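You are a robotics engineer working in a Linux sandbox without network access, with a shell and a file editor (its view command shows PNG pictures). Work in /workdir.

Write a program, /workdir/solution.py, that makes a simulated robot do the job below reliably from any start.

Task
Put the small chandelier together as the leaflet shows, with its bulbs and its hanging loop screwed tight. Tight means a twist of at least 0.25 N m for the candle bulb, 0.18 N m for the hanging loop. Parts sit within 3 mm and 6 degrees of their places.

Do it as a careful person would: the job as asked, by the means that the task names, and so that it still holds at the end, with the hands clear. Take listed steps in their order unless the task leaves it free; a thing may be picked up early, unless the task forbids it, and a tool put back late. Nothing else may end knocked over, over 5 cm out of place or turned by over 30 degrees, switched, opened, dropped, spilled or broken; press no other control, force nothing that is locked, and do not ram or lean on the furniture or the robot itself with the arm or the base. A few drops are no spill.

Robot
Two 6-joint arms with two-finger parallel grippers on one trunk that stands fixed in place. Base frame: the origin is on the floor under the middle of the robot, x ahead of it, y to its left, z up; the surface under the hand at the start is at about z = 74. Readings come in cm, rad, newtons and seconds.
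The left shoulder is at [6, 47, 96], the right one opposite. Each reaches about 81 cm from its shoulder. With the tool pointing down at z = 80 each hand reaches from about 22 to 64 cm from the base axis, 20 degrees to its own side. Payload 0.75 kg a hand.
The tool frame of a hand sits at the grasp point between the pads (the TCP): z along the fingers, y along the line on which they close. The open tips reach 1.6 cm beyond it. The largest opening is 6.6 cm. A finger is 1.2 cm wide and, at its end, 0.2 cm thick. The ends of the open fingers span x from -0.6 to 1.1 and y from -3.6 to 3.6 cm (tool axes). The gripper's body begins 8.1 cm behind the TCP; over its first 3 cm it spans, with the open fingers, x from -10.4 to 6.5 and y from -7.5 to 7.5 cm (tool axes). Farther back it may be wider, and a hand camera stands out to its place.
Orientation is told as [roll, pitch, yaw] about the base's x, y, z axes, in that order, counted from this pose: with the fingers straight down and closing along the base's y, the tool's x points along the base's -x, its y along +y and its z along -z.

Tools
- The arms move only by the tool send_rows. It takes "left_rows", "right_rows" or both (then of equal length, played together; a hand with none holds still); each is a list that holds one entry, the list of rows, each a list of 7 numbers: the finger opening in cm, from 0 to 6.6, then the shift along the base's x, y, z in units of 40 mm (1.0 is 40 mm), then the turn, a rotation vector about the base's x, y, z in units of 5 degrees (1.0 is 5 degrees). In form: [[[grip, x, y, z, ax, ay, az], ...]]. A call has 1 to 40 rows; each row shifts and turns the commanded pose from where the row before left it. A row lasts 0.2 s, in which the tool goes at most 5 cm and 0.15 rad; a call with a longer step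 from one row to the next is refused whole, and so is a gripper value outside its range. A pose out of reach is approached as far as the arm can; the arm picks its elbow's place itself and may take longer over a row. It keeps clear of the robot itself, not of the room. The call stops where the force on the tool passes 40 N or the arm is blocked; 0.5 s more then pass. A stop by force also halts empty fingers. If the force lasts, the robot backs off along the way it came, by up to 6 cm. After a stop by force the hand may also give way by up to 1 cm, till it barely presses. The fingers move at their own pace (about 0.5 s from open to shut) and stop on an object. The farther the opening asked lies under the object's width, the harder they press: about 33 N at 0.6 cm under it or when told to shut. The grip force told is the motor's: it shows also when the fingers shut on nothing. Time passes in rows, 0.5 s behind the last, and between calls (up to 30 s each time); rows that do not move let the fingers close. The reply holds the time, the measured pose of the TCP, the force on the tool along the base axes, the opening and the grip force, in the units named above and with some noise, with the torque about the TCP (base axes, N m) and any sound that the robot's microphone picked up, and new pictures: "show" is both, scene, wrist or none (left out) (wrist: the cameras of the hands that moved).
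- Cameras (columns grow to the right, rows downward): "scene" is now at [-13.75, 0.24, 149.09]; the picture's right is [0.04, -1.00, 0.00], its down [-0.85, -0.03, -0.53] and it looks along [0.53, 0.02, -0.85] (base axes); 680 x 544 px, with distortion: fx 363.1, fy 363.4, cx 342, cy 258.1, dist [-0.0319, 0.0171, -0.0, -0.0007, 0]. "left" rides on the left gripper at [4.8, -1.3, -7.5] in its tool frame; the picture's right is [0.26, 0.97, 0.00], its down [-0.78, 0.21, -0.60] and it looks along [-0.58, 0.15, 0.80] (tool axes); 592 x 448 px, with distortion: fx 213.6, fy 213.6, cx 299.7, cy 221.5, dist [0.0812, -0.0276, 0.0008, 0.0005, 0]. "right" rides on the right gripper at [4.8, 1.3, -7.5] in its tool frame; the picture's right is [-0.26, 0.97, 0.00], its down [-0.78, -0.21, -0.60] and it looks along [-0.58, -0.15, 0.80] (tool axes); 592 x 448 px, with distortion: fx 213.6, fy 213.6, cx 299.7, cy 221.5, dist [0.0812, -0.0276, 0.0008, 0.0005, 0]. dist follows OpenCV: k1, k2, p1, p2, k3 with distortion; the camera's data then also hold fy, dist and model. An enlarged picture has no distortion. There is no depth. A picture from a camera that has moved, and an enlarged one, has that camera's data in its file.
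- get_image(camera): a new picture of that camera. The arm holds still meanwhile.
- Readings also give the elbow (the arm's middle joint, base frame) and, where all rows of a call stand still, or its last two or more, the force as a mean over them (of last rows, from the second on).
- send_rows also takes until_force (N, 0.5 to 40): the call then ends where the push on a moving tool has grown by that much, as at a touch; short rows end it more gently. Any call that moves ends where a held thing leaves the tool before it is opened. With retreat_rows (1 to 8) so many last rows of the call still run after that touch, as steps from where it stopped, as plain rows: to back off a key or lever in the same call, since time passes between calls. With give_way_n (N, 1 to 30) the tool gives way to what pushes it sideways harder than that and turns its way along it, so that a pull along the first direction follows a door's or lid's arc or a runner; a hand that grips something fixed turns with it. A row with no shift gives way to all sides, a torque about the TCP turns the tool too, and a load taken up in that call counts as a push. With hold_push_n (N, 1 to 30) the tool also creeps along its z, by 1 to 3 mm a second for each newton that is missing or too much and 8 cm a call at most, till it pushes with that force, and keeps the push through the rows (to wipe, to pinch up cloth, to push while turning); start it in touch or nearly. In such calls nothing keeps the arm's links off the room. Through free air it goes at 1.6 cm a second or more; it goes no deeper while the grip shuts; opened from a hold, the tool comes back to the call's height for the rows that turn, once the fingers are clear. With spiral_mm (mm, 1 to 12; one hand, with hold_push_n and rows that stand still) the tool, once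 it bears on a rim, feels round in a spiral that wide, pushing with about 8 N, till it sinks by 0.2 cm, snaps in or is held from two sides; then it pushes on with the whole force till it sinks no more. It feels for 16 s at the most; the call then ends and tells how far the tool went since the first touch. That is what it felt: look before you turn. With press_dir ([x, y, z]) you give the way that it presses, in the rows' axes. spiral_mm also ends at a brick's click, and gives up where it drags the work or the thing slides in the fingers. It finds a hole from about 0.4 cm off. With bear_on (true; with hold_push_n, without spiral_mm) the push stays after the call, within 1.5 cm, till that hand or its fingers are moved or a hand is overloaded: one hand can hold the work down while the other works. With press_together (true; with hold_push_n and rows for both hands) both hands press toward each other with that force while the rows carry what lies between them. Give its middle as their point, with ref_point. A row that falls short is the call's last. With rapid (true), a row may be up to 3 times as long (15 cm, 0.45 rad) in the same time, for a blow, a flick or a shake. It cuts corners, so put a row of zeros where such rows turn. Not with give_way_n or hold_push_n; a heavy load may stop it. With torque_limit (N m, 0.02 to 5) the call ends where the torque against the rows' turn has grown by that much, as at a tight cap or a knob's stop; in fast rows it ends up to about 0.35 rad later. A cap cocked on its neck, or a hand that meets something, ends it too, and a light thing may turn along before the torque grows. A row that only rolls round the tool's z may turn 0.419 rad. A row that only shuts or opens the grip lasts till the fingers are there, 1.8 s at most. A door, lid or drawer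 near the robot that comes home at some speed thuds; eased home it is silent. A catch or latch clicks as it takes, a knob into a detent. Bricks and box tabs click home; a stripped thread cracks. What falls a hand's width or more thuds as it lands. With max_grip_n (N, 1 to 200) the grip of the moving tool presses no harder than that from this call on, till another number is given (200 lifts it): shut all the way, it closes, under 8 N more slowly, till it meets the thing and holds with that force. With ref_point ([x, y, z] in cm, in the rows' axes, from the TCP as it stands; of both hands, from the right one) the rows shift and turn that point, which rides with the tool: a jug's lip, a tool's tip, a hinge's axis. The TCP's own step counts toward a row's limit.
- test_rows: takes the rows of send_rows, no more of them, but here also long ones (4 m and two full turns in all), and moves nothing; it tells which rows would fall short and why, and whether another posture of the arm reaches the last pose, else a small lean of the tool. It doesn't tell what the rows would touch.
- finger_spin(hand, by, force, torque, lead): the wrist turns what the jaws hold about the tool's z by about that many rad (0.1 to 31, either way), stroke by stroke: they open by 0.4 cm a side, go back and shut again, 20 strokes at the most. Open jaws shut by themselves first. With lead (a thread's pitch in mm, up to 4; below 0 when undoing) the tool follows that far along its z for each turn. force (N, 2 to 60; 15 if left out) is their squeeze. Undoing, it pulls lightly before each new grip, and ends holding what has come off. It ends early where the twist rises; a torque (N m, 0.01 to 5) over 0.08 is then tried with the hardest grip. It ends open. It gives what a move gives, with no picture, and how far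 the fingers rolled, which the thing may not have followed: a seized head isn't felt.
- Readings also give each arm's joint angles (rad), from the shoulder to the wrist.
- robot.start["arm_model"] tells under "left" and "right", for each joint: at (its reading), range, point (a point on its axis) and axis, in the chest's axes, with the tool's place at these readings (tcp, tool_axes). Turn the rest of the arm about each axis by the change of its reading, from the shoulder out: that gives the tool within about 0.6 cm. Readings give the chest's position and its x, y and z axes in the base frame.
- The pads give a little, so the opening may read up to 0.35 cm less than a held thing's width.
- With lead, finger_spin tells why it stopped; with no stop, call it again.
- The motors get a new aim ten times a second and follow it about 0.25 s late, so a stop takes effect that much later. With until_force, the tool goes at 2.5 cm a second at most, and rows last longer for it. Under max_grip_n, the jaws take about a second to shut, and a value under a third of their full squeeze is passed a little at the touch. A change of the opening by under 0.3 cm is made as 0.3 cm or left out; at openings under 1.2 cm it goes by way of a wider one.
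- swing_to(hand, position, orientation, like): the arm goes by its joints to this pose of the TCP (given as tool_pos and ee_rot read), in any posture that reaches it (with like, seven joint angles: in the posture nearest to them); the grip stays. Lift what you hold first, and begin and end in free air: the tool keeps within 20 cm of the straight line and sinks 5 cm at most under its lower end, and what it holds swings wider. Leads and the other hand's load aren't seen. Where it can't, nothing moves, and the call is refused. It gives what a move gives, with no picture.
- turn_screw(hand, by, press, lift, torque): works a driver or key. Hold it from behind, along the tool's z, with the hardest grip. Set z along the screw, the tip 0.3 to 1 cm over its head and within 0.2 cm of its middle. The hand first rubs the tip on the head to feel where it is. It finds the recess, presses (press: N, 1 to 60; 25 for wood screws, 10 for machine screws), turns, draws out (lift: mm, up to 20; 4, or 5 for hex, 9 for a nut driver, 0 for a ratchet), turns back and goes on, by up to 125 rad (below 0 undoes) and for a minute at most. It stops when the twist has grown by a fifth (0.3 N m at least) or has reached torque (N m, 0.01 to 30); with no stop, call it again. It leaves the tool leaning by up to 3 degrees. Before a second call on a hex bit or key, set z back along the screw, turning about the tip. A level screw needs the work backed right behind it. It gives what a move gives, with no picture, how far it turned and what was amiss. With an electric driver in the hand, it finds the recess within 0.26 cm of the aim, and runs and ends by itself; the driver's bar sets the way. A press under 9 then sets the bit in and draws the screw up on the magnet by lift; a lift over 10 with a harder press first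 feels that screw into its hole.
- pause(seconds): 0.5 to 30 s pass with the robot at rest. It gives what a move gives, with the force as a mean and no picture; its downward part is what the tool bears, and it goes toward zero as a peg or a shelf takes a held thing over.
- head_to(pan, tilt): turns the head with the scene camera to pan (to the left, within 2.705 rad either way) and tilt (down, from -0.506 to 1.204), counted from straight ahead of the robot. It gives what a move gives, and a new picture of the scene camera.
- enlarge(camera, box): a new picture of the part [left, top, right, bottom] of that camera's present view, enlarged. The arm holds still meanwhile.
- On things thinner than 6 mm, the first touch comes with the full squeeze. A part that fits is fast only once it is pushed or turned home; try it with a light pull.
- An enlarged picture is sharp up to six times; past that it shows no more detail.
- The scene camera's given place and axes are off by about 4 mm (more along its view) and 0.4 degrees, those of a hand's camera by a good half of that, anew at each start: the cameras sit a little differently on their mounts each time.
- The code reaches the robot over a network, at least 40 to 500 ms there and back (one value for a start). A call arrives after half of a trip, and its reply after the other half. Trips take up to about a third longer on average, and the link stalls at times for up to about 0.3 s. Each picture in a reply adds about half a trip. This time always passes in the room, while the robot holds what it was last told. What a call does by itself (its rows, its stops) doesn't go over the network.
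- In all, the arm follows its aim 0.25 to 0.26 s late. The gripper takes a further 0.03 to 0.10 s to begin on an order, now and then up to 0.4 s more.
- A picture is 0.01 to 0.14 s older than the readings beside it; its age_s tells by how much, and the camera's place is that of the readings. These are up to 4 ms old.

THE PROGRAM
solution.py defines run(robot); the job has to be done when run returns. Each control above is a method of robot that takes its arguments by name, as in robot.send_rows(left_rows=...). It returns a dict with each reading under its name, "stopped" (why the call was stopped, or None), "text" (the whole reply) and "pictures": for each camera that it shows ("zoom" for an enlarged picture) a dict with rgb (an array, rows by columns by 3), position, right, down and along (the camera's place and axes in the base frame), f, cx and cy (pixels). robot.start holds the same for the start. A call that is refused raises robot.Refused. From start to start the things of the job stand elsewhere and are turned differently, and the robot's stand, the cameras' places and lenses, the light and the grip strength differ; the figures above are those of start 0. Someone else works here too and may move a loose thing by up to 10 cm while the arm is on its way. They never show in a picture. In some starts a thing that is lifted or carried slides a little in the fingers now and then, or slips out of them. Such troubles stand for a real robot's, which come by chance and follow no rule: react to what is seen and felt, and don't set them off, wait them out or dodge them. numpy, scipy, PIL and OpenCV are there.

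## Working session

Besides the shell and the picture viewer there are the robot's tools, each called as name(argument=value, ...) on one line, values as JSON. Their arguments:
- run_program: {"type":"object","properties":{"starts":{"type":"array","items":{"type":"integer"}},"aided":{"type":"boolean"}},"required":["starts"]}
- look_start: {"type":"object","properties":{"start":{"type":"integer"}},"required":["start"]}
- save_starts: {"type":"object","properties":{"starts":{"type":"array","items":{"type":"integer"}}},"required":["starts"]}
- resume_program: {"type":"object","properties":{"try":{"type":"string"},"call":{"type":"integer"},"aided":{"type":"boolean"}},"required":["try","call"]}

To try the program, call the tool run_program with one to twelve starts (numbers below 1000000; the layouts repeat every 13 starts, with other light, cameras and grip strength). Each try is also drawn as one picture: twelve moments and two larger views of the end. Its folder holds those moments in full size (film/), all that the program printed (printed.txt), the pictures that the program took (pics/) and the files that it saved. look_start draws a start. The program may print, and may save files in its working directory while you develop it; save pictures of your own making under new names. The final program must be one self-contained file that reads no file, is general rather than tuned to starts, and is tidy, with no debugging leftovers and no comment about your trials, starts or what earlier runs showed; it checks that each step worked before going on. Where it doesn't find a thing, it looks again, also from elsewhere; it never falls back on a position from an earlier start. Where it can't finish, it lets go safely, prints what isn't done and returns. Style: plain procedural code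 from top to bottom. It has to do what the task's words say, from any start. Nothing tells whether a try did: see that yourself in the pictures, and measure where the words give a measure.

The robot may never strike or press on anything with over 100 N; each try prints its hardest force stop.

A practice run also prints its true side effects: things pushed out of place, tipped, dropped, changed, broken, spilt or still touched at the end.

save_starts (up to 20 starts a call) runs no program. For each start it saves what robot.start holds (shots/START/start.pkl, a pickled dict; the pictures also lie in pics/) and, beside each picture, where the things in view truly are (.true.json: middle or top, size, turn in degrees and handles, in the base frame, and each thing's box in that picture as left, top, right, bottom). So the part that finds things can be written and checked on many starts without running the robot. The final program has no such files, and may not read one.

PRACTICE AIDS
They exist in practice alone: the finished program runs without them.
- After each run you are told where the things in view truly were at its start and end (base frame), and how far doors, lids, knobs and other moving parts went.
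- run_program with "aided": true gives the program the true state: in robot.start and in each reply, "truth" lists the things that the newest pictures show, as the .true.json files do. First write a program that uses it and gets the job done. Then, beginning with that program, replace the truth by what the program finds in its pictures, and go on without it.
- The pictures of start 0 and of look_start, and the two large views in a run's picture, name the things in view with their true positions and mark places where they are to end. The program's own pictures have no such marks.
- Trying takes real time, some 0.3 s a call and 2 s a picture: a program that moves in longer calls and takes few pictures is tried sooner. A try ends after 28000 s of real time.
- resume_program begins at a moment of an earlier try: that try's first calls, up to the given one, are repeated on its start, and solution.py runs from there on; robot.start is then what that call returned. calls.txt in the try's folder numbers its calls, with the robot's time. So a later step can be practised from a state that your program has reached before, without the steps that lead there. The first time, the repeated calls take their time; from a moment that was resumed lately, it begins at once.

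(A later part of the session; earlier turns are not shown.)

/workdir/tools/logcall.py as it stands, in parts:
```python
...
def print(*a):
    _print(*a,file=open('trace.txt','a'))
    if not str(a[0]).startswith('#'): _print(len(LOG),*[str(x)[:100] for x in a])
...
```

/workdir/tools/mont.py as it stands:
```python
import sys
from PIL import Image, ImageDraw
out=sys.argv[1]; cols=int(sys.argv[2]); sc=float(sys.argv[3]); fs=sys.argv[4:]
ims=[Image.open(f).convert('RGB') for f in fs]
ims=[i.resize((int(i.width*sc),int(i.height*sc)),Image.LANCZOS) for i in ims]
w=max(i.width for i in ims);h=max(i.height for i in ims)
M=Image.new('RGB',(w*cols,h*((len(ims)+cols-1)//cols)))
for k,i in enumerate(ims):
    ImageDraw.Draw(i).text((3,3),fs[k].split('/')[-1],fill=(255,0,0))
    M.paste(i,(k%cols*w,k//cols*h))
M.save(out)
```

run_program(starts=[6012,6013,6014,6015,6016,6017,6018,6019,6020,6021,6022,6023])

```text
start 6012: the program ran to its end; ended at 1534 s after 1000 calls; force stops 0; side effects: none; picture: runs/038_start6012/film.png
truly, at the start (base frame, cm): chandelier frame middle [59.9, 5.0, 81.9], turned -88.0 degrees; shade cup middle [59.9, 29.8, 74.8], turned -29.0 degrees; opal shade middle [41.9, 34.8, 78.9], turned 179.0 degrees; shade cup middle [32.4, 15.2, 74.8], turned 111.0 degrees; opal shade middle [41.1, -5.9, 78.9], turned 102.0 degrees; shade cup middle [72.5, 24.8, 74.8], turned 96.0 degrees; opal shade middle [74.1, 41.2, 78.9], turned 23.0 degrees; stem sleeve middle [62.8, -41.6, 78.0], turned -24.0 degrees; stem collar middle [53.7, -28.4, 75.0], turned 157.0 degrees; candle bulb middle [44.4, 19.3, 75.6], turned 131.0 degrees; candle bulb middle [62.9, -33.7, 75.6], turned -38.0 degrees; candle bulb middle [25.9, -13.9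, 75.6], turned 169.0 degrees; hanging loop middle [46.0, -36.9, 74.9], turned -109.0 degrees; bulb block middle [53.5, -19.5, 75.1], turned 0.0 degrees
truly, at the end (base frame, cm): chandelier frame middle [36.0, 4.1, 81.9], turned -30.0 degrees; shade cup middle [40.5, 11.7, 79.4], turned -27.0 degrees; opal shade middle [40.6, 11.8, 83.9], turned -109.0 degrees; shade cup middle [40.4, -8.6, 79.4], turned -143.0 degrees; opal shade middle [40.4, -8.5, 83.9], turned -29.0 degrees; shade cup middle [22.7, 1.6, 79.4], turned -10.0 degrees; opal shade middle [22.6, 1.5, 83.9], turned 58.0 degrees; stem sleeve middle [34.6, 1.6, 82.6], turned 11.0 degrees; stem collar middle [34.6, 1.6, 87.6], turned -163.0 degrees; candle bulb middle [40.5, 11.8, 84.6], turned 51.0 degrees; candle bulb middle [22.8, 1.6, 84.6], turned -153.0 degrees; candle bulb middle [40.5, -8.6, 84.6], turned -147.0 degrees; hanging loop middle [34.6, 1.6, 91.2], turned 125.0 degrees
Trouble: the shade or a thing near it is not where it was
Trouble: the left hand is held up
Trouble: the left hand is held up
The chandelier is together.

start 6013: the program ran to its end; ended at 1265 s after 828 calls; force stops 0; side effects: none; picture: runs/038_start6013/film.png
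truly, at the start (base frame, cm): chandelier frame middle [38.2, 19.2, 81.9], turned -88.0 degrees; shade cup middle [35.8, 50.6, 74.8], turned -109.0 degrees; opal shade middle [57.9, 24.3, 78.9], turned 103.0 degrees; shade cup middle [66.9, 24.2, 74.8], turned -75.0 degrees; opal shade middle [43.5, 37.5, 78.9], turned -173.0 degrees; shade cup middle [74.6, 34.3, 74.8], turned -140.0 degrees; opal shade middle [75.7, 43.4, 78.9], turned -10.0 degrees; stem sleeve middle [64.9, 16.9, 78.0], turned 42.0 degrees; stem collar middle [27.4, -7.0, 75.0], turned -97.0 degrees; candle bulb middle [37.7, -27.0, 75.6], turned 6.0 degrees; candle bulb middle [35.6, -4.0, 75.6], turned 76.0 degrees; candle bulb middle [56.3, -14.5, 75.7], turned -40.0 degrees; hanging loop middle [48.1, -19.3, 74.9], turned 93.0 degrees; bulb block middle [48.5, -4.5, 75.1], turned 0.0 degrees; leaflet middle [71.6, -15.1, 87.3], turned -90.0 degrees
truly, at the end (base frame, cm): chandelier frame middle [38.3, 19.1, 81.9], turned -88.0 degrees; shade cup middle [47.1, 19.5, 79.4], turned -96.0 degrees; opal shade middle [29.9, 8.4, 83.9], turned 103.0 degrees; shade cup middle [29.0, 28.9, 79.4], turned -138.0 degrees; opal shade middle [47.1, 19.4, 83.9], turned 114.0 degrees; shade cup middle [29.8, 8.5, 79.4], turned -116.0 degrees; opal shade middle [29.0, 28.8, 83.9], turned -165.0 degrees; stem sleeve middle [35.3, 18.9, 82.6], turned -72.0 degrees; stem collar middle [35.4, 18.9, 87.6], turned -149.0 degrees; candle bulb middle [47.1, 19.5, 84.6], turned 64.0 degrees; candle bulb middle [29.0, 28.9, 84.6], turned 80.0 degrees; candle bulb middle [29.9, 8.5, 84.6], turned -53.0 degrees; hanging loop middle [35.3, 19.0, 91.2], turned 102.0 degrees
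The chandelier is together.

start 6014: the program ran to its end; ended at 1352 s after 860 calls; force stops 0; side effects: none; picture: runs/038_start6014/film.png
truly, at the start (base frame, cm): chandelier frame middle [49.6, 2.8, 81.9], turned -168.0 degrees; shade cup middle [45.4, 23.1, 74.8], turned -106.0 degrees; opal shade middle [55.4, 31.6, 78.9], turned 163.0 degrees; shade cup middle [57.0, 21.3, 74.8], turned -100.0 degrees; opal shade middle [35.9, 40.6, 78.9], turned -174.0 degrees; shade cup middle [66.8, 25.5, 74.8], turned -137.0 degrees; opal shade middle [68.0, 39.6, 78.9], turned 106.0 degrees; stem sleeve middle [34.5, -15.5, 78.0], turned 87.0 degrees; stem collar middle [48.2, -31.4, 75.0], turned -102.0 degrees; candle bulb middle [30.3, -32.4, 75.6], turned -53.0 degrees; candle bulb middle [59.9, -34.9, 75.6], turned 66.0 degrees; candle bulb middle [70.3, 15.2, 75.6], turned -45.0 degrees; hanging loop middle [59.6, -27.1, 74.9], turned -69.0 degrees; bulb block middle [53.5, -19.5, 75.1], turned 0.0 degrees
truly, at the end (base frame, cm): chandelier frame middle [36.5, -0.7, 81.9], turned -135.0 degrees; shade cup middle [42.6, -7.0, 79.4], turned -167.0 degrees; opal shade middle [42.6, -7.1, 83.9], turned 175.0 degrees; shade cup middle [23.0, -1.6, 79.4], turned 101.0 degrees; opal shade middle [23.1, -1.6, 83.9], turned 150.0 degrees; shade cup middle [37.5, 12.7, 79.4], turned 140.0 degrees; opal shade middle [37.6, 12.6, 83.9], turned 141.0 degrees; stem sleeve middle [34.5, 1.4, 82.6], turned 124.0 degrees; stem collar middle [34.4, 1.4, 87.6], turned 137.0 degrees; candle bulb middle [23.0, -1.6, 84.6], turned -69.0 degrees; candle bulb middle [42.7, -7.0, 84.6], turned -96.0 degrees; candle bulb middle [37.5, 12.7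, 84.6], turned 68.0 degrees; hanging loop middle [34.4, 1.4, 91.2], turned -167.0 degrees
Trouble: the collar or a thing near it is not where it was
The chandelier is together.

start 6015: the program ran to its end; ended at 1289 s after 906 calls; force stops 0; side effects: none; picture: runs/038_start6015/film.png
truly, at the start (base frame, cm): chandelier frame middle [63.1, 6.3, 81.9], turned -91.0 degrees; shade cup middle [44.1, -5.5, 74.8], turned -93.0 degrees; opal shade middle [70.7, 25.6, 78.9], turned -104.0 degrees; shade cup middle [42.4, 23.2, 74.8], turned -142.0 degrees; opal shade middle [49.5, 50.1, 78.9], turned 177.0 degrees; shade cup middle [67.7, 34.8, 74.8], turned 165.0 degrees; opal shade middle [56.3, 33.7, 78.9], turned -156.0 degrees; stem sleeve middle [71.6, -10.3, 78.0], turned -126.0 degrees; stem collar middle [67.5, -28.1, 75.0], turned 48.0 degrees; candle bulb middle [47.6, -17.6, 75.6], turned -112.0 degrees; candle bulb middle [50.9, -24.0, 75.6], turned 48.0 degrees; candle bulb middle [42.8, -23.7, 75.6], turned 177.0 degrees; hanging loop middle [57.2, -25.0, 74.9], turned 38.0 degrees; bulb block middle [58.5, -14.5, 75.1], turned 0.0 degrees
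truly, at the end (base frame, cm): chandelier frame middle [36.1, 4.6, 81.9], turned -24.0 degrees; shade cup middle [41.8, -7.6, 79.4], turned -104.0 degrees; opal shade middle [39.6, 12.7, 83.9], turned 124.0 degrees; shade cup middle [23.2, 0.5, 79.4], turned -45.0 degrees; opal shade middle [23.1, 0.4, 83.9], turned 101.0 degrees; shade cup middle [39.6, 12.7, 79.4], turned 149.0 degrees; opal shade middle [41.7, -7.6, 83.9], turned 78.0 degrees; stem sleeve middle [34.9, 1.9, 82.6], turned -62.0 degrees; stem collar middle [34.9, 1.9, 87.6], turned 148.0 degrees; candle bulb middle [41.9, -7.6, 84.6], turned -123.0 degrees; candle bulb middle [39.6, 12.7, 84.6], turned -151.0 degrees; candle bulb middle [23.2, 0.5, 84.6], turned -67.0 degrees; hanging loop middle [34.9, 1.9, 91.2], turned -90.0 degrees
Trouble: stopped in row 3 (left hand): the held thing left the tool; the commanded pose is now the measured one
Trouble: the shade cannot be lined up with its place
Trouble: the shade or a thing near it is not where it was
The chandelier is together.

start 6016: the program ran to its end; ended at 1353 s after 951 calls; force stops 0; side effects: none; picture: runs/038_start6016/film.png
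truly, at the start (base frame, cm): chandelier frame middle [56.5, -12.3, 81.9], turned 4.0 degrees; shade cup middle [32.7, -9.2, 74.8], turned -28.0 degrees; opal shade middle [47.6, 25.5, 78.9], turned 83.0 degrees; shade cup middle [36.3, 10.8, 74.8], turned 131.0 degrees; opal shade middle [67.3, 11.7, 78.9], turned 59.0 degrees; shade cup middle [38.4, 22.0, 74.8], turned 137.0 degrees; opal shade middle [72.0, 29.8, 78.9], turned -172.0 degrees; stem sleeve middle [55.3, -35.7, 78.0], turned -137.0 degrees; stem collar middle [37.3, -24.0, 75.0], turned 113.0 degrees; candle bulb middle [50.2, -45.4, 75.6], turned -62.0 degrees; candle bulb middle [62.0, -37.8, 75.6], turned 47.0 degrees; candle bulb middle [36.3, -35.3, 75.6], turned -144.0 degrees; hanging loop middle [37.5, -1.5, 74.9], turned 1.0 degrees
truly, at the end (base frame, cm): chandelier frame middle [35.4, -6.6, 81.9], turned -107.0 degrees; shade cup middle [43.8, -9.3, 79.4], turned 19.0 degrees; opal shade middle [43.8, -9.2, 83.9], turned 58.0 degrees; shade cup middle [30.0, 5.8, 79.4], turned 143.0 degrees; opal shade middle [29.9, 5.7, 83.9], turned -37.0 degrees; shade cup middle [23.9, -13.7, 79.4], turned 5.0 degrees; opal shade middle [24.0, -13.6, 83.9], turned -172.0 degrees; stem sleeve middle [32.6, -5.7, 82.6], turned -137.0 degrees; stem collar middle [32.5, -5.7, 87.6], turned 163.0 degrees; candle bulb middle [43.9, -9.2, 84.6], turned -56.0 degrees; candle bulb middle [23.9, -13.7, 84.6], turned -29.0 degrees; candle bulb middle [30.0, 5.8, 84.6], turned -150.0 degrees; hanging loop middle [32.6, -5.7, 91.2], turned 30.0 degrees; bulb block middle [53.5, -29.5, 75.1], turned 0.0 degrees
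Trouble: stopped in row 1 (right hand): the held thing left the tool; the commanded pose is now the measured one
The chandelier is together.

start 6017: the program ran to its end; ended at 1199 s after 932 calls; force stops 0; side effects: none; picture: runs/038_start6017/film.png
truly, at the start (base frame, cm): chandelier frame middle [50.7, 9.5, 81.9], turned 11.0 degrees; shade cup middle [36.1, 31.3, 74.8], turned 130.0 degrees; opal shade middle [62.2, 43.8, 78.9], turned -74.0 degrees; shade cup middle [49.3, 31.1, 74.8], turned 23.0 degrees; opal shade middle [45.3, 50.8, 78.9], turned -126.0 degrees; shade cup middle [59.8, 28.0, 74.8], turned -20.0 degrees; opal shade middle [75.3, 38.1, 78.9], turned 119.0 degrees; stem sleeve middle [49.9, -16.4, 78.0], turned -177.0 degrees; stem collar middle [68.1, -30.4, 75.0], turned -19.0 degrees; candle bulb middle [40.3, -24.4, 75.7], turned 143.0 degrees; candle bulb middle [61.7, -19.0, 75.7], turned 48.0 degrees; candle bulb middle [51.2, -26.7, 75.6], turned -28.0 degrees; hanging loop middle [58.6, -30.1, 74.9], turned 103.0 degrees; bulb block middle [53.5, -9.5, 75.1], turned 0.0 degrees
truly, at the end (base frame, cm): chandelier frame middle [33.9, 7.9, 81.9], turned 69.0 degrees; shade cup middle [45.8, 14.2, 79.4], turned 92.0 degrees; opal shade middle [38.4, -4.9, 83.9], turned -125.0 degrees; shade cup middle [38.4, -4.8, 79.4], turned -15.0 degrees; opal shade middle [45.9, 14.1, 83.9], turned -54.0 degrees; shade cup middle [25.7, 11.1, 79.4], turned -62.0 degrees; opal shade middle [25.7, 10.9, 83.9], turned -2.0 degrees; stem sleeve middle [36.7, 6.8, 82.6], turned 146.0 degrees; stem collar middle [36.6, 6.8, 87.6], turned 15.0 degrees; candle bulb middle [25.6, 11.1, 84.6], turned -163.0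 degrees; candle bulb middle [38.4, -4.9, 84.6], turned -36.0 degrees; candle bulb middle [45.8, 14.1, 84.6], turned 98.0 degrees; hanging loop middle [36.6, 6.8, 91.2], turned -86.0 degrees
Trouble: the cup or a thing near it is not where it was
Trouble: stopped in row 7 (left hand): the held thing left the tool; the commanded pose is now the measured one
The chandelier is together.

start 6018: the program ran to its end; ended at 1446 s after 834 calls; force stops 0; side effects: none; picture: runs/038_start6018/film.png
truly, at the start (base frame, cm): chandelier frame middle [55.6, 22.7, 81.9], turned -86.0 degrees; shade cup middle [53.8, 42.2, 74.8], turned -106.0 degrees; opal shade middle [44.7, 56.1, 78.9], turned 72.0 degrees; shade cup middle [33.7, 26.2, 74.8], turned 62.0 degrees; opal shade middle [44.0, 45.2, 78.9], turned 145.0 degrees; shade cup middle [70.0, 45.4, 74.8], turned 107.0 degrees; opal shade middle [74.2, 31.9, 78.9], turned -164.0 degrees; stem sleeve middle [73.4, 25.2, 78.0], turned -178.0 degrees; stem collar middle [57.9, -17.3, 75.0], turned 148.0 degrees; candle bulb middle [48.1, -14.4, 75.6], turned 1.0 degrees; candle bulb middle [38.0, 9.8, 75.6], turned -22.0 degrees; candle bulb middle [32.6, 3.4, 75.6], turned 140.0 degrees; hanging loop middle [50.9, -7.1, 74.9], turned -68.0 degrees; bulb block middle [53.5, 0.5, 75.1], turned 0.0 degrees
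truly, at the end (base frame, cm): chandelier frame middle [48.2, 26.5, 81.9], turned -67.0 degrees; shade cup middle [56.3, 29.9, 79.4], turned -23.0 degrees; opal shade middle [56.4, 29.9, 83.9], turned 180.0 degrees; shade cup middle [43.9, 13.7, 79.4], turned -91.0 degrees; opal shade middle [43.9, 13.6, 83.9], turned 4.0 degrees; shade cup middle [36.1, 32.6, 79.4], turned -168.0 degrees; opal shade middle [36.1, 32.6, 83.9], turned -89.0 degrees; stem sleeve middle [45.5, 25.4, 82.6], turned 38.0 degrees; stem collar middle [45.4, 25.4, 87.6], turned 153.0 degrees; candle bulb middle [43.9, 13.7, 84.6], turned -118.0 degrees; candle bulb middle [36.1, 32.6, 84.6], turned -107.0 degrees; candle bulb middle [56.3, 29.9, 84.6], turned 100.0 degrees; hanging loop middle [45.4, 25.4, 91.2], turned -57.0 degrees
Trouble: stopped in row 4 (left hand): the held thing left the tool; the commanded pose is now the measured one
The chandelier is together.

start 6019: the program ran to its end; ended at 1364 s after 934 calls; force stops 0; side effects: none; picture: runs/038_start6019/film.png
truly, at the start (base frame, cm): chandelier frame middle [52.9, 3.6, 81.9], turned -94.0 degrees; shade cup middle [29.4, 21.8, 74.8], turned -3.0 degrees; opal shade middle [70.7, 14.9, 78.9], turned 119.0 degrees; shade cup middle [34.1, 8.0, 74.8], turned -136.0 degrees; opal shade middle [48.4, 25.4, 78.9], turned 138.0 degrees; shade cup middle [66.7, 31.7, 74.8], turned 109.0 degrees; opal shade middle [52.7, 44.1, 78.9], turned 80.0 degrees; stem sleeve middle [23.9, -20.4, 78.0], turned -145.0 degrees; stem collar middle [35.4, -32.6, 75.0], turned -40.0 degrees; candle bulb middle [57.9, -14.1, 75.6], turned -162.0 degrees; candle bulb middle [35.8, -7.6, 75.6], turned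 -158.0 degrees; candle bulb middle [51.2, -28.7, 75.6], turned -69.0 degrees; hanging loop middle [26.6, -2.1, 74.9], turned -6.0 degrees; bulb block middle [48.5, -19.5, 75.1], turned 0.0 degrees
truly, at the end (base frame, cm): chandelier frame middle [38.9, 7.1, 81.9], turned -39.0 degrees; shade cup middle [25.4, 6.6, 79.4], turned -29.0 degrees; opal shade middle [25.4, 6.5, 83.9], turned 59.0 degrees; shade cup middle [44.4, 14.0, 79.4], turned 8.0 degrees; opal shade middle [41.3, -6.2, 83.9], turned -114.0 degrees; shade cup middle [41.4, -6.1, 79.4], turned 49.0 degrees; opal shade middle [44.5, 13.9, 83.9], turned -172.0 degrees; stem sleeve middle [37.1, 4.9, 82.6], turned 3.0 degrees; stem collar middle [37.1, 4.8, 87.6], turned -147.0 degrees; candle bulb middle [41.4, -6.2, 84.6], turned -57.0 degrees; candle bulb middle [44.4, 14.0, 84.6], turned 110.0 degrees; candle bulb middle [25.4, 6.6, 84.6], turned -86.0 degrees; hanging loop middle [37.1, 4.8, 91.2], turned 89.0 degrees
Trouble: stopped in row 2 (left hand): the held thing left the tool; the commanded pose is now the measured one
Trouble: the jaws missed the cup
The chandelier is together.

start 6020: the program ran to its end; ended at 1303 s after 870 calls; force stops 0; side effects: none; picture: runs/038_start6020/film.png
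truly, at the start (base frame, cm): chandelier frame middle [58.5, 14.5, 81.9], turned -88.0 degrees; shade cup middle [34.5, 12.5, 74.8], turned 85.0 degrees; opal shade middle [50.5, 32.7, 78.9], turned -178.0 degrees; shade cup middle [33.2, 37.3, 74.8], turned 33.0 degrees; opal shade middle [55.3, 51.3, 78.9], turned -86.0 degrees; shade cup middle [61.0, 39.3, 74.8], turned 56.0 degrees; opal shade middle [74.4, 34.1, 78.9], turned -87.0 degrees; stem sleeve middle [38.0, 4.9, 78.0], turned -155.0 degrees; stem collar middle [37.0, -19.4, 75.0], turned 20.0 degrees; candle bulb middle [51.9, -17.8, 75.6], turned -141.0 degrees; candle bulb middle [56.0, -2.6, 75.7], turned -93.0 degrees; candle bulb middle [37.4, -9.4, 75.6], turned -169.0 degrees; hanging loop middle [33.9, -0.5, 74.9], turned 88.0 degrees; bulb block middle [53.5, -9.5, 75.1], turned 0.0 degrees
truly, at the end (base frame, cm): chandelier frame middle [45.9, 23.0, 81.9], turned -62.0 degrees; shade cup middle [53.8, 27.1, 79.4], turned -59.0 degrees; opal shade middle [43.0, 9.8, 83.9], turned 161.0 degrees; shade cup middle [33.4, 27.9, 79.4], turned 44.0 degrees; opal shade middle [53.8, 27.2, 83.9], turned -122.0 degrees; shade cup middle [42.9, 9.9, 79.4], turned 93.0 degrees; opal shade middle [33.4, 27.8, 83.9], turned -4.0 degrees; stem sleeve middle [43.4, 21.6, 82.6], turned 157.0 degrees; stem collar middle [43.4, 21.6, 87.6], turned -4.0 degrees; candle bulb middle [33.3, 27.9, 84.6], turned -122.0 degrees; candle bulb middle [42.9, 9.8, 84.6], turned -154.0 degrees; candle bulb middle [53.8, 27.1, 84.6], turned 101.0 degrees; hanging loop middle [43.3, 21.6, 91.2], turned -74.0 degrees
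Trouble: the frame or a thing near it is not where it was
The chandelier is together.

start 6021: the program ran to its end; ended at 1462 s after 960 calls; force stops 0; side effects: none; picture: runs/038_start6021/film.png
truly, at the start (base frame, cm): chandelier frame middle [39.4, 3.0, 81.9], turned -127.0 degrees; shade cup middle [61.3, 21.5, 74.8], turned 87.0 degrees; opal shade middle [74.3, 39.4, 78.9], turned 126.0 degrees; shade cup middle [43.4, 29.1, 74.8], turned 63.0 degrees; opal shade middle [56.2, 33.9, 78.9], turned 32.0 degrees; shade cup middle [62.9, 9.6, 74.8], turned -96.0 degrees; opal shade middle [36.8, 42.3, 78.9], turned -3.0 degrees; stem sleeve middle [37.9, -27.1, 78.0], turned -2.0 degrees; stem collar middle [56.3, -40.1, 75.0], turned 103.0 degrees; candle bulb middle [33.0, -19.2, 75.6], turned 84.0 degrees; candle bulb middle [62.8, -5.4, 75.6], turned 95.0 degrees; candle bulb middle [53.9, -28.6, 75.6], turned 58.0 degrees; hanging loop middle [39.6, -35.9, 74.9], turned -175.0 degrees; bulb block middle [48.5, -19.5, 75.1], turned 0.0 degrees; leaflet middle [78.4, -25.0, 87.3], turned -90.0 degrees
truly, at the end (base frame, cm): chandelier frame middle [36.3, 0.4, 81.9], turned -149.0 degrees; shade cup middle [41.0, -7.1, 79.4], turned 30.0 degrees; opal shade middle [23.0, 2.6, 83.9], turned 138.0 degrees; shade cup middle [40.4, 13.3, 79.4], turned -84.0 degrees; opal shade middle [40.4, 13.2, 83.9], turned 151.0 degrees; shade cup middle [23.0, 2.5, 79.4], turned -145.0 degrees; opal shade middle [41.1, -7.1, 83.9], turned -69.0 degrees; stem sleeve middle [34.8, 2.9, 82.6], turned -178.0 degrees; stem collar middle [34.8, 2.9, 87.6], turned -67.0 degrees; candle bulb middle [40.4, 13.3, 84.6], turned 176.0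 degrees; candle bulb middle [23.0, 2.6, 84.6], turned -93.0 degrees; candle bulb middle [40.9, -7.1, 84.6], turned 93.0 degrees; hanging loop middle [34.8, 2.9, 91.2], turned 88.0 degrees
Trouble: stopped in row 10 (right hand): the held thing left the tool; the commanded pose is now the measured one
Trouble: the collar or a thing near it is not where it was
Trouble: the loop did not stay where it was set down
Trouble: the loop or a thing near it is not where it was
Trouble: stopped in row 7 (left hand): the held thing left the tool; the commanded pose is now the measured one
The chandelier is together.

start 6022: the program ran to its end; ended at 1146 s after 874 calls; force stops 0; side effects: none; picture: runs/038_start6022/film.png
truly, at the start (base frame, cm): chandelier frame middle [58.4, -0.7, 81.9], turned -90.0 degrees; shade cup middle [38.1, 17.5, 74.8], turned -32.0 degrees; opal shade middle [51.2, 21.0, 78.9], turned 138.0 degrees; shade cup middle [66.5, 19.6, 74.8], turned -104.0 degrees; opal shade middle [28.5, 19.1, 78.9], turned 23.0 degrees; shade cup middle [51.8, 34.0, 74.8], turned -172.0 degrees; opal shade middle [66.6, 30.1, 78.9], turned -130.0 degrees; stem sleeve middle [47.6, -32.0, 78.0], turned -59.0 degrees; stem collar middle [57.3, -35.3, 75.0], turned 107.0 degrees; candle bulb middle [43.3, -7.4, 75.6], turned 111.0 degrees; candle bulb middle [40.2, 9.5, 75.6], turned 42.0 degrees; candle bulb middle [38.3, -0.5, 75.6], turned -116.0 degrees; hanging loop middle [34.9, -12.1, 74.9], turned -102.0 degrees; bulb block middle [53.5, -19.5, 75.1], turned 0.0 degrees
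truly, at the end (base frame, cm): chandelier frame middle [39.3, 7.0, 81.9], turned -45.0 degrees; shade cup middle [45.5, 13.3, 79.4], turned 161.0 degrees; opal shade middle [25.9, 7.9, 83.9], turned -65.0 degrees; shade cup middle [25.8, 8.0, 79.4], turned -32.0 degrees; opal shade middle [45.6, 13.3, 83.9], turned 35.0 degrees; shade cup middle [40.2, -6.4, 79.4], turned -75.0 degrees; opal shade middle [40.3, -6.5, 83.9], turned -178.0 degrees; stem sleeve middle [37.2, 5.0, 82.6], turned -105.0 degrees; stem collar middle [37.2, 5.0, 87.6], turned -180.0 degrees; candle bulb middle [25.8, 8.0, 84.6], turned 161.0 degrees; candle bulb middle [45.5, 13.3, 84.6], turned 124.0 degrees; candle bulb middle [40.2, -6.5, 84.6], turned -160.0 degrees; hanging loop middle [37.2, 4.9, 91.2], turned 94.0 degrees
Trouble: stopped in row 3 (left hand): the held thing left the tool; the commanded pose is now the measured one
The chandelier is together.

start 6023: the program ran to its end; ended at 1121 s after 843 calls; force stops 0; side effects: none; picture: runs/038_start6023/film.png
truly, at the start (base frame, cm): chandelier frame middle [52.4, 18.8, 81.9], turned -92.0 degrees; shade cup middle [43.9, 40.2, 74.8], turned 75.0 degrees; opal shade middle [33.9, 21.5, 78.9], turned -1.0 degrees; shade cup middle [28.3, 29.7, 74.8], turned 161.0 degrees; opal shade middle [58.3, 41.1, 78.9], turned -134.0 degrees; shade cup middle [59.2, 51.3, 74.8], turned 11.0 degrees; opal shade middle [73.9, 44.5, 78.9], turned 94.0 degrees; stem sleeve middle [34.8, 8.8, 78.0], turned -24.0 degrees; stem collar middle [52.3, -11.7, 75.0], turned -158.0 degrees; candle bulb middle [46.5, -27.3, 75.6], turned -159.0 degrees; candle bulb middle [32.1, -4.1, 75.6], turned -4.0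 degrees; candle bulb middle [68.3, 23.5, 75.6], turned 66.0 degrees; hanging loop middle [59.4, -21.9, 74.9], turned -95.0 degrees; bulb block middle [48.5, -4.5, 75.1], turned 0.0 degrees; leaflet middle [76.9, -10.7, 87.3], turned -86.0 degrees
truly, at the end (base frame, cm): chandelier frame middle [45.2, 21.4, 81.9], turned -64.0 degrees; shade cup middle [41.8, 8.3, 79.4], turned 61.0 degrees; opal shade middle [53.2, 25.1, 83.9], turned 128.0 degrees; shade cup middle [32.9, 26.7, 79.4], turned 101.0 degrees; opal shade middle [41.8, 8.2, 83.9], turned -158.0 degrees; shade cup middle [53.1, 25.2, 79.4], turned -96.0 degrees; opal shade middle [32.8, 26.7, 83.9], turned -14.0 degrees; stem sleeve middle [42.6, 20.1, 82.6], turned 114.0 degrees; stem collar middle [42.6, 20.1, 87.6], turned -84.0 degrees; candle bulb middle [41.7, 8.3, 84.6], turned -146.0 degrees; candle bulb middle [53.2, 25.2, 84.6], turned 107.0 degrees; candle bulb middle [32.8, 26.8, 84.6], turned 52.0 degrees; hanging loop middle [42.6, 20.1, 91.2], turned -68.0 degrees
Trouble: the shade or a thing near it is not where it was
The chandelier is together.
```

```bash
cd /workdir && cmp solution.py tmp/final_v3.py && echo same && python tools/ends.py 038 && ls runs/038_start6012 && for d in runs/037_start* runs/038_start*; do echo "== $d"; cut -c1-90 $d/printed.txt; done
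```

```text
same
012 [(33, '74.5'), (521, '776.8'), (538, '801.4'), (998, '1532.6')] ['the shade or a thing near it is not where it was', 'the left hand is held up', 'the left hand is held up']
013 [(826, '1263.5')] []
014 [(117, '216.5'), (858, '1351.0')] ['the collar or a thing near it is not where it was']
015 [(70, '122.3'), (771, '1106.8'), (791, '1132.8'), (904, '1288.4')] ['stopped in row 3 (left hand): the held thing left t', 'the shade cannot be lined up with its place', 'the shade or a thing near it is not where it was']
016 [(83, '149.9'), (949, '1352.2')] ['stopped in row 1 (right hand): the held thing left ']
017 [(300, '395.3'), (776, '1022.0'), (930, '1198.7')] ['the cup or a thing near it is not where it was', 'stopped in row 7 (left hand): the held thing left t']
018 [(784, '1361.3'), (832, '1443.7')] ['stopped in row 4 (left hand): the held thing left t']
019 [(83, '150.6'), (431, '637.1'), (932, '1363.5')] ['stopped in row 2 (left hand): the held thing left t', 'the jaws missed the cup']
020 [(31, '68.0'), (868, '1302.3')] ['the frame or a thing near it is not where it was']
021 [(123, '215.0'), (142, '252.2'), (202, '340.7'), (216, '376.8'), (830, '1293.4'), (958, '1461.3')] ['stopped in row 10 (right hand): the held thing left', 'the collar or a thing near it is not where it was', 'the loop did not stay where it was set down', 'the loop or a thing near it is not where it was', 'stopped in row 7 (left hand): the held thing left t']
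022 [(107, '180.2'), (872, '1145.7')] ['stopped in row 3 (left hand): the held thing left t']
023 [(33, '68.0'), (841, '1121.0')] ['the shade or a thing near it is not where it was']
calls.txt
film
film.png
pics
printed.txt
solution.py
== runs/037_start6000
Trouble: stopped in row 4 (left hand): the held thing left the tool; the commanded pose is
The chandelier is together.
== runs/037_start6001
Trouble: the cup or a thing near it is not where it was
The chandelier is together.
== runs/037_start6002
Trouble: stopped in row 2 (left hand): the held thing left the tool; the commanded pose is
The chandelier is together.
== runs/037_start6003
Trouble: stopped in row 4 (right hand): the held thing left the tool; the commanded pose i
The chandelier is together.
== runs/037_start6004
Trouble: stopped in row 1 (left hand): the held thing left the tool; the commanded pose is
Trouble: stopped in row 4 (right hand): the held thing left the tool; the commanded pose i
The chandelier is together.
== runs/037_start6005
The chandelier is together.
== runs/037_start6006
Trouble: stopped in row 1 (left hand): the held thing left the tool; the commanded pose is
The chandelier is together.
== runs/037_start6007
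The chandelier is together.
== runs/037_start6008
The chandelier is together.
== runs/037_start6009
Trouble: stopped in row 4 (left hand): the held thing left the tool; the commanded pose is
The chandelier is together.
== runs/037_start6010
Trouble: stopped in row 4 (right hand): the held thing left the tool; the commanded pose i
Trouble: stopped in row 6 (left hand): the held thing left the tool; the commanded pose is
Trouble: the cup or a thing near it is not where it was
The chandelier is together.
== runs/037_start6011
The chandelier is together.
== runs/038_start6012
Trouble: the shade or a thing near it is not where it was
Trouble: the left hand is held up
Trouble: the left hand is held up
The chandelier is together.
== runs/038_start6013
The chandelier is together.
== runs/038_start6014
Trouble: the collar or a thing near it is not where it was
The chandelier is together.
== runs/038_start6015
Trouble: stopped in row 3 (left hand): the held thing left the tool; the commanded pose is
Trouble: the shade cannot be lined up with its place
Trouble: the shade or a thing near it is not where it was
The chandelier is together.
== runs/038_start6016
Trouble: stopped in row 1 (right hand): the held thing left the tool; the commanded pose i
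The chandelier is together.
== runs/038_start6017
Trouble: the cup or a thing near it is not where it was
Trouble: stopped in row 7 (left hand): the held thing left the tool; the commanded pose is
The chandelier is together.
== runs/038_start6018
Trouble: stopped in row 4 (left hand): the held thing left the tool; the commanded pose is
The chandelier is together.
== runs/038_start6019
Trouble: stopped in row 2 (left hand): the held thing left the tool; the commanded pose is
Trouble: the jaws missed the cup
The chandelier is together.
== runs/038_start6020
Trouble: the frame or a thing near it is not where it was
The chandelier is together.
== runs/038_start6021
Trouble: stopped in row 10 (right hand): the held thing left the tool; the commanded pose 
Trouble: the collar or a thing near it is not where it was
Trouble: the loop did not stay where it was set down
Trouble: the loop or a thing near it is not where it was
Trouble: stopped in row 7 (left hand): the held thing left the tool; the commanded pose is
The chandelier is together.
== runs/038_start6022
Trouble: stopped in row 3 (left hand): the held thing left the tool; the commanded pose is
The chandelier is together.
== runs/038_start6023
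Trouble: the shade or a thing near it is not where it was
The chandelier is together.
```

View /workdir/tmp/ends_038.png

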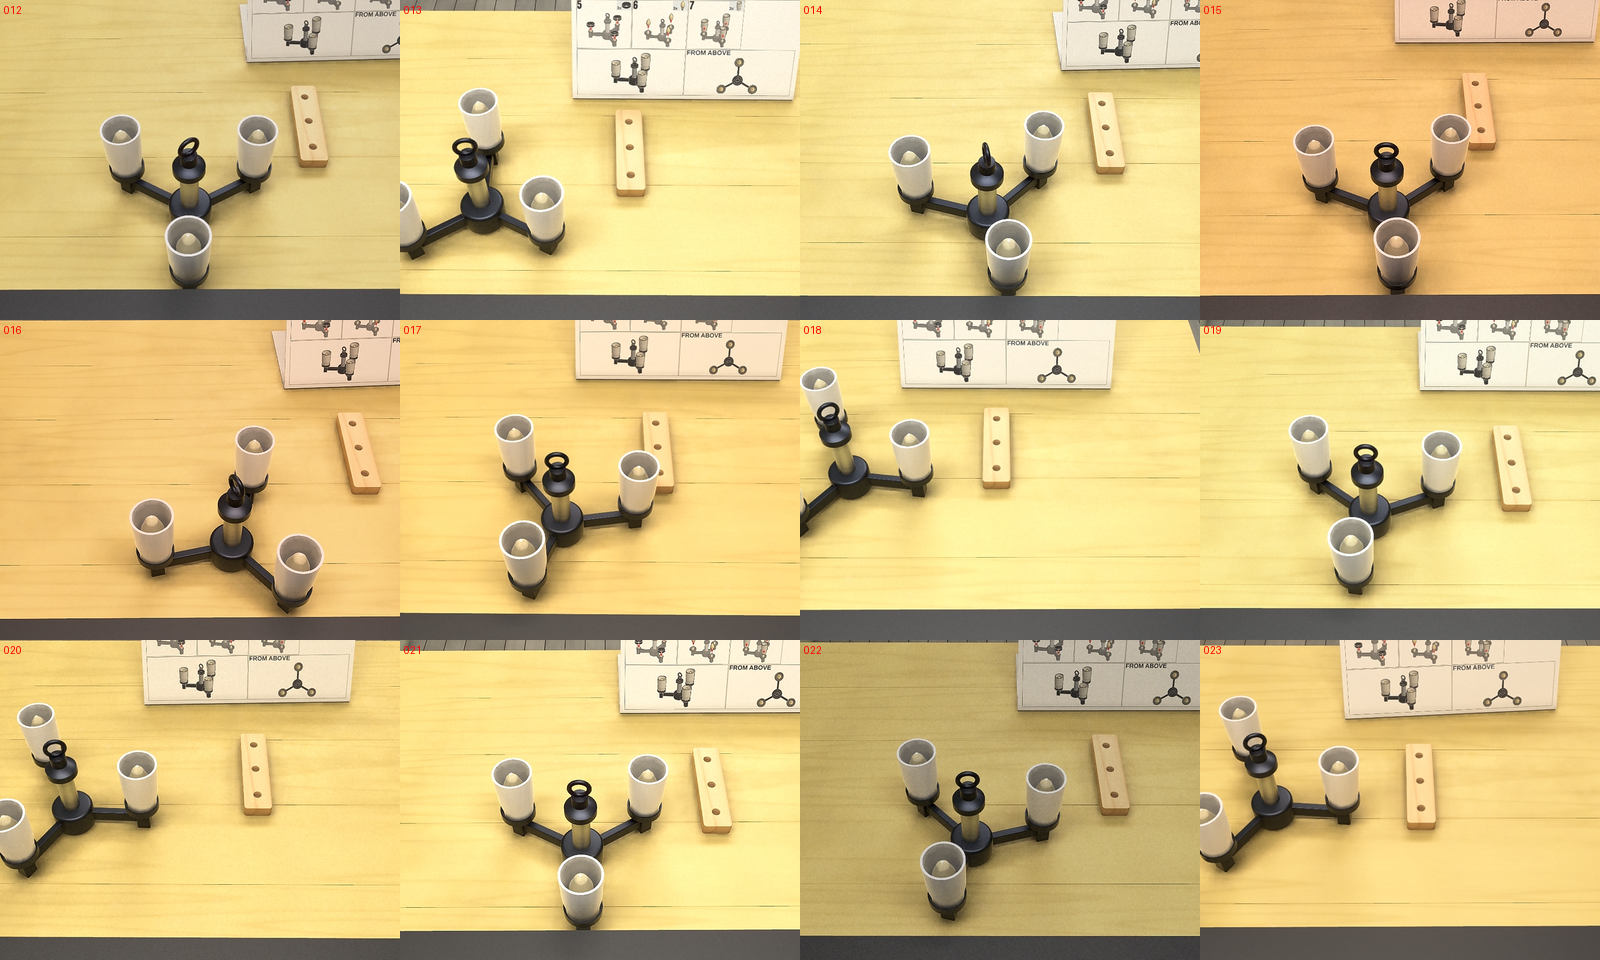

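```bash
cd /workdir && sed -n 508,545p runs/038_start6012/calls.txt | cut -c1-260; grep -n "is held up" -B22 -A6 solution.py | head -120; ls runs/038_start6012/pics | wc -l; ls runs/038_start6012/pics | sed -n 1,6p
```

```text
508 753.1 s enlarge
509 761.9 s send_rows
510 762.1 s get_image
511 764.4 s send_rows
512 765.4 s send_rows
513 766.4 s send_rows
514 767.5 s send_rows
515 768.6 s send_rows
516 769.6 s send_rows
517 770.5 s send_rows
518 771.7 s send_rows
519 775.5 s send_rows
520 776.5 s swing_to
521 776.8 s enlarge
522 777.1 s enlarge
523 777.5 s enlarge
524 784.1 s send_rows
525 784.3 s get_image
526 786.0 s send_rows
527 786.9 s send_rows
528 787.9 s send_rows
529 788.9 s send_rows
530 790.0 s send_rows
531 791.0 s send_rows
532 792.0 s send_rows
533 792.9 s send_rows
534 794.5 s send_rows
535 796.2 s send_rows
536 800.1 s send_rows
537 801.1 s swing_to
538 801.4 s enlarge
539 801.8 s enlarge
540 802.2 s enlarge
541 808.6 s send_rows
542 808.9 s get_image
543 811.0 s send_rows
544 811.9 s send_rows
545 812.9 s send_rows
1521-def creep(arm, T, free=True):
1522-    """One cautious step of feedback toward T; a joint that has to turn back first takes up most of its play."""
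1523-    q = arm["q"]
1524-    miss, (middle, play) = joints_to(arm, T) - q, lag_band(arm, q)
1525-    sense, lag = np.sign(miss), joints_for(arm["hand"], arm["aim"]) - q - middle
1526-    push = np.maximum(sense * lag + np.maximum(0.7 * np.abs(miss), 0.1 * play), 0.6 * play + np.abs(miss))
1527-    lag = np.where(np.abs(miss) * LEVERS > 0.03, sense * push, lag)
1528-    lag = np.clip(lag, -play - 1.0 / LEVERS, play + 1.0 / LEVERS)
1529-    checked(send(arm, [chain(arm["hand"], q + middle + lag)[0]]))
1530-    if free:
1531-        moved = arm["q"] - q
1532-        learn_lag(arm, (lag - moved - np.sign(moved) * play) * (np.abs(moved) * LEVERS > 0.12), np.sign(moved) / play)
1533-
1534-
1535-def settle(arm, T, tolerance, pace=0.5):
1536-    """Glide to T and creep on until the tool is within the tolerance."""
1537-    glide(arm, T, pace)
1538-    for _ in range(7):
1539-        if norm((arm["T"] - T)[:3, 3] * [1, 1, 0.5]) < tolerance:
1540-            break
1541-        creep(arm, T)
1542-    if norm((arm["T"] - T)[:3, 3]) > 0.6:
1543:        raise Trouble("the %s hand is held up" % arm["hand"])
1544-
1545-
1546-def pressing(arm):
1547-    """By how many cm the aim lies lower than it would need to for sinking freely."""
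1548-    middle, play = lag_band(arm, arm["q"])
1549-    slack = np.clip(joints_for(arm["hand"], arm["aim"]) - arm["q"], middle - play, middle + play)
382
000_left.json
000_left.png
000_right.json
000_right.png
000_scene.json
000_scene.png
```

```bash
cd /workdir && cat runs/038_start6012/pics/$(ls runs/038_start6012/pics | grep json | sed -n 100p) | head -40; ls runs/038_start6012/pics | grep png | sed -n 95,135p | tr '\n' ' '; echo; python - <<'E'
for run,lo,hi in (('038_start6012',500,560),('038_start6015',745,795)):
    n=0
    for l in open(f'/workdir/runs/{run}/calls.txt'):
        p=l.split()
        if not p or not p[0].isdigit(): continue
        if p[3] in('enlarge','get_image','head_to'):
            n+=1
            if lo<=int(p[0])<=hi: print(run,p[0],p[1],p[3],n)
    print(n)
E
ls runs/038_start6015/pics | grep png | tail -3; ls runs/038_start6012/pics | grep png | tail -3; sed -n 745,795p runs/038_start6015/calls.txt | tr '\n' ';'
```

```text
{"position": [36.24, 9.21, 92.7], "right": [-0.5036, 0.8614, 0.0669], "down": [0.6699, 0.3404, 0.6598], "along": [0.5456, 0.3771, -0.7484], "f": 213.6, "cx": 299.7, "cy": 221.5, "fy": 213.6, "dist": [0.0812, -0.0276, 0.0008, 0.0005, 0], "model": "radial", "age_s": 0.027}428_right.png 429_zoom.png 448_right.png 449_zoom.png 454_left.png 467_left.png 468_zoom.png 471_left.png 472_zoom.png 493_left.png 494_zoom.png 496_left.png 510_left.png 511_zoom.png 513_left.png 514_zoom.png 556_left.png 557_zoom.png 559_left.png 570_zoom.png 571_zoom.png 572_zoom.png 575_left.png 588_zoom.png 589_zoom.png 590_zoom.png 592_left.png 605_left.png 606_zoom.png 608_left.png 609_zoom.png 632_left.png 633_zoom.png 635_left.png 636_left.png 637_zoom.png 646_left.png 647_zoom.png 655_left.png 656_zoom.png 666_left.png 
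038_start6012 507 752.6 get_image 96
038_start6012 508 753.1 enlarge 97
038_start6012 510 762.1 get_image 98
038_start6012 521 776.8 enlarge 99
038_start6012 522 777.1 enlarge 100
038_start6012 523 777.5 enlarge 101
038_start6012 525 784.3 get_image 102
038_start6012 538 801.4 enlarge 103
038_start6012 539 801.8 enlarge 104
038_start6012 540 802.2 enlarge 105
038_start6012 542 808.9 get_image 106
038_start6012 554 826.2 get_image 107
038_start6012 555 826.7 enlarge 108
038_start6012 557 828.9 get_image 109
038_start6012 558 829.3 enlarge 110
188
038_start6015 751 1072.2 get_image 145
038_start6015 752 1072.4 enlarge 146
038_start6015 756 1083.1 get_image 147
038_start6015 765 1098.5 get_image 148
038_start6015 766 1098.7 enlarge 149
038_start6015 771 1106.8 enlarge 150
038_start6015 772 1107.0 enlarge 151
038_start6015 773 1107.3 enlarge 152
038_start6015 775 1113.5 get_image 153
038_start6015 776 1113.7 enlarge 154
038_start6015 783 1121.9 get_image 155
038_start6015 784 1122.1 enlarge 156
038_start6015 786 1126.3 get_image 157
038_start6015 787 1126.9 get_image 158
038_start6015 788 1127.2 enlarge 159
038_start6015 791 1132.8 enlarge 160
038_start6015 792 1133.0 enlarge 161
038_start6015 793 1133.2 enlarge 162
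038_start6015 795 1139.4 get_image 163
188
962_zoom.png
963_zoom.png
964_zoom.png
977_zoom.png
980_left.png
981_zoom.png
745 1066.4 s send_rows;746 1067.3 s send_rows;747 1068.5 s pause;748 1069.7 s pause;749 1070.5 s send_rows;750 1072.0 s send_rows;751 1072.2 s get_image;752 1072.4 s enlarge;753 1075.7 s send_rows;754 1077.9 s swing_to;755 1083.0 s send_rows;756 1083.1 s get_image;757 1084.7 s send_rows;758 1086.8 s send_rows;759 1087.6 s send_rows;760 1088.5 s send_rows;761 1089.6 s send_rows;762 1090.8 s send_rows;763 1092.3 s send_rows;764 1098.3 s send_rows;765 1098.5 s get_image;766 1098.7 s enlarge;767 1100.6 s send_rows;768 1101.5 s send_rows;769 1105.8 s send_rows;770 1106.7 s swing_to;771 1106.8 s enlarge;772 1107.0 s enlarge;773 1107.3 s enlarge;774 1113.3 s send_rows;775 1113.5 s get_image;776 1113.7 s enlarge;777 1115.5 s send_rows;778 1116.8 s send_rows;779 1117.6 s send_rows;780 1118.6 s send_rows;781 1119.7 s send_rows;782 1121.7 s send_rows;783 1121.9 s get_image;784 1122.1 s enlarge;785 1126.1 s send_rows;786 1126.3 s get_image;787 1126.9 s get_image;788 1127.2 s enlarge;789 1131.8 s send_rows;790 1132.6 s swing_to;791 1132.8 s enlarge;792 1133.0 s enlarge;793 1133.2 s enlarge;794 1139.3 s send_rows;795 1139.4 s get_image;
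```

```bash
cd /workdir && P=runs/038_start6012/pics && python tools/mont.py tmp/h6012.png 4 0.7 $P/556_left.png $P/557_zoom.png $P/559_left.png $P/571_zoom.png $P/575_left.png $P/589_zoom.png $P/592_left.png $P/605_left.png; ls runs/038_start6015/pics | grep png | sed -n 148,168p | tr '\n' ' '; P=runs/038_start6015/pics; F=$(ls $P | grep png | sed -n 150,165p | sed "s#^#$P/#"); python tools/mont.py tmp/h6015.png 4 0.6 $F
```

```text
805_left.png 806_zoom.png 811_left.png 820_left.png 821_zoom.png 826_zoom.png 827_zoom.png 828_zoom.png 830_left.png 831_zoom.png 838_left.png 839_zoom.png 841_left.png 842_left.png 843_zoom.png 846_zoom.png 847_zoom.png 848_zoom.png 850_left.png 854_zoom.png 856_left.png 
```

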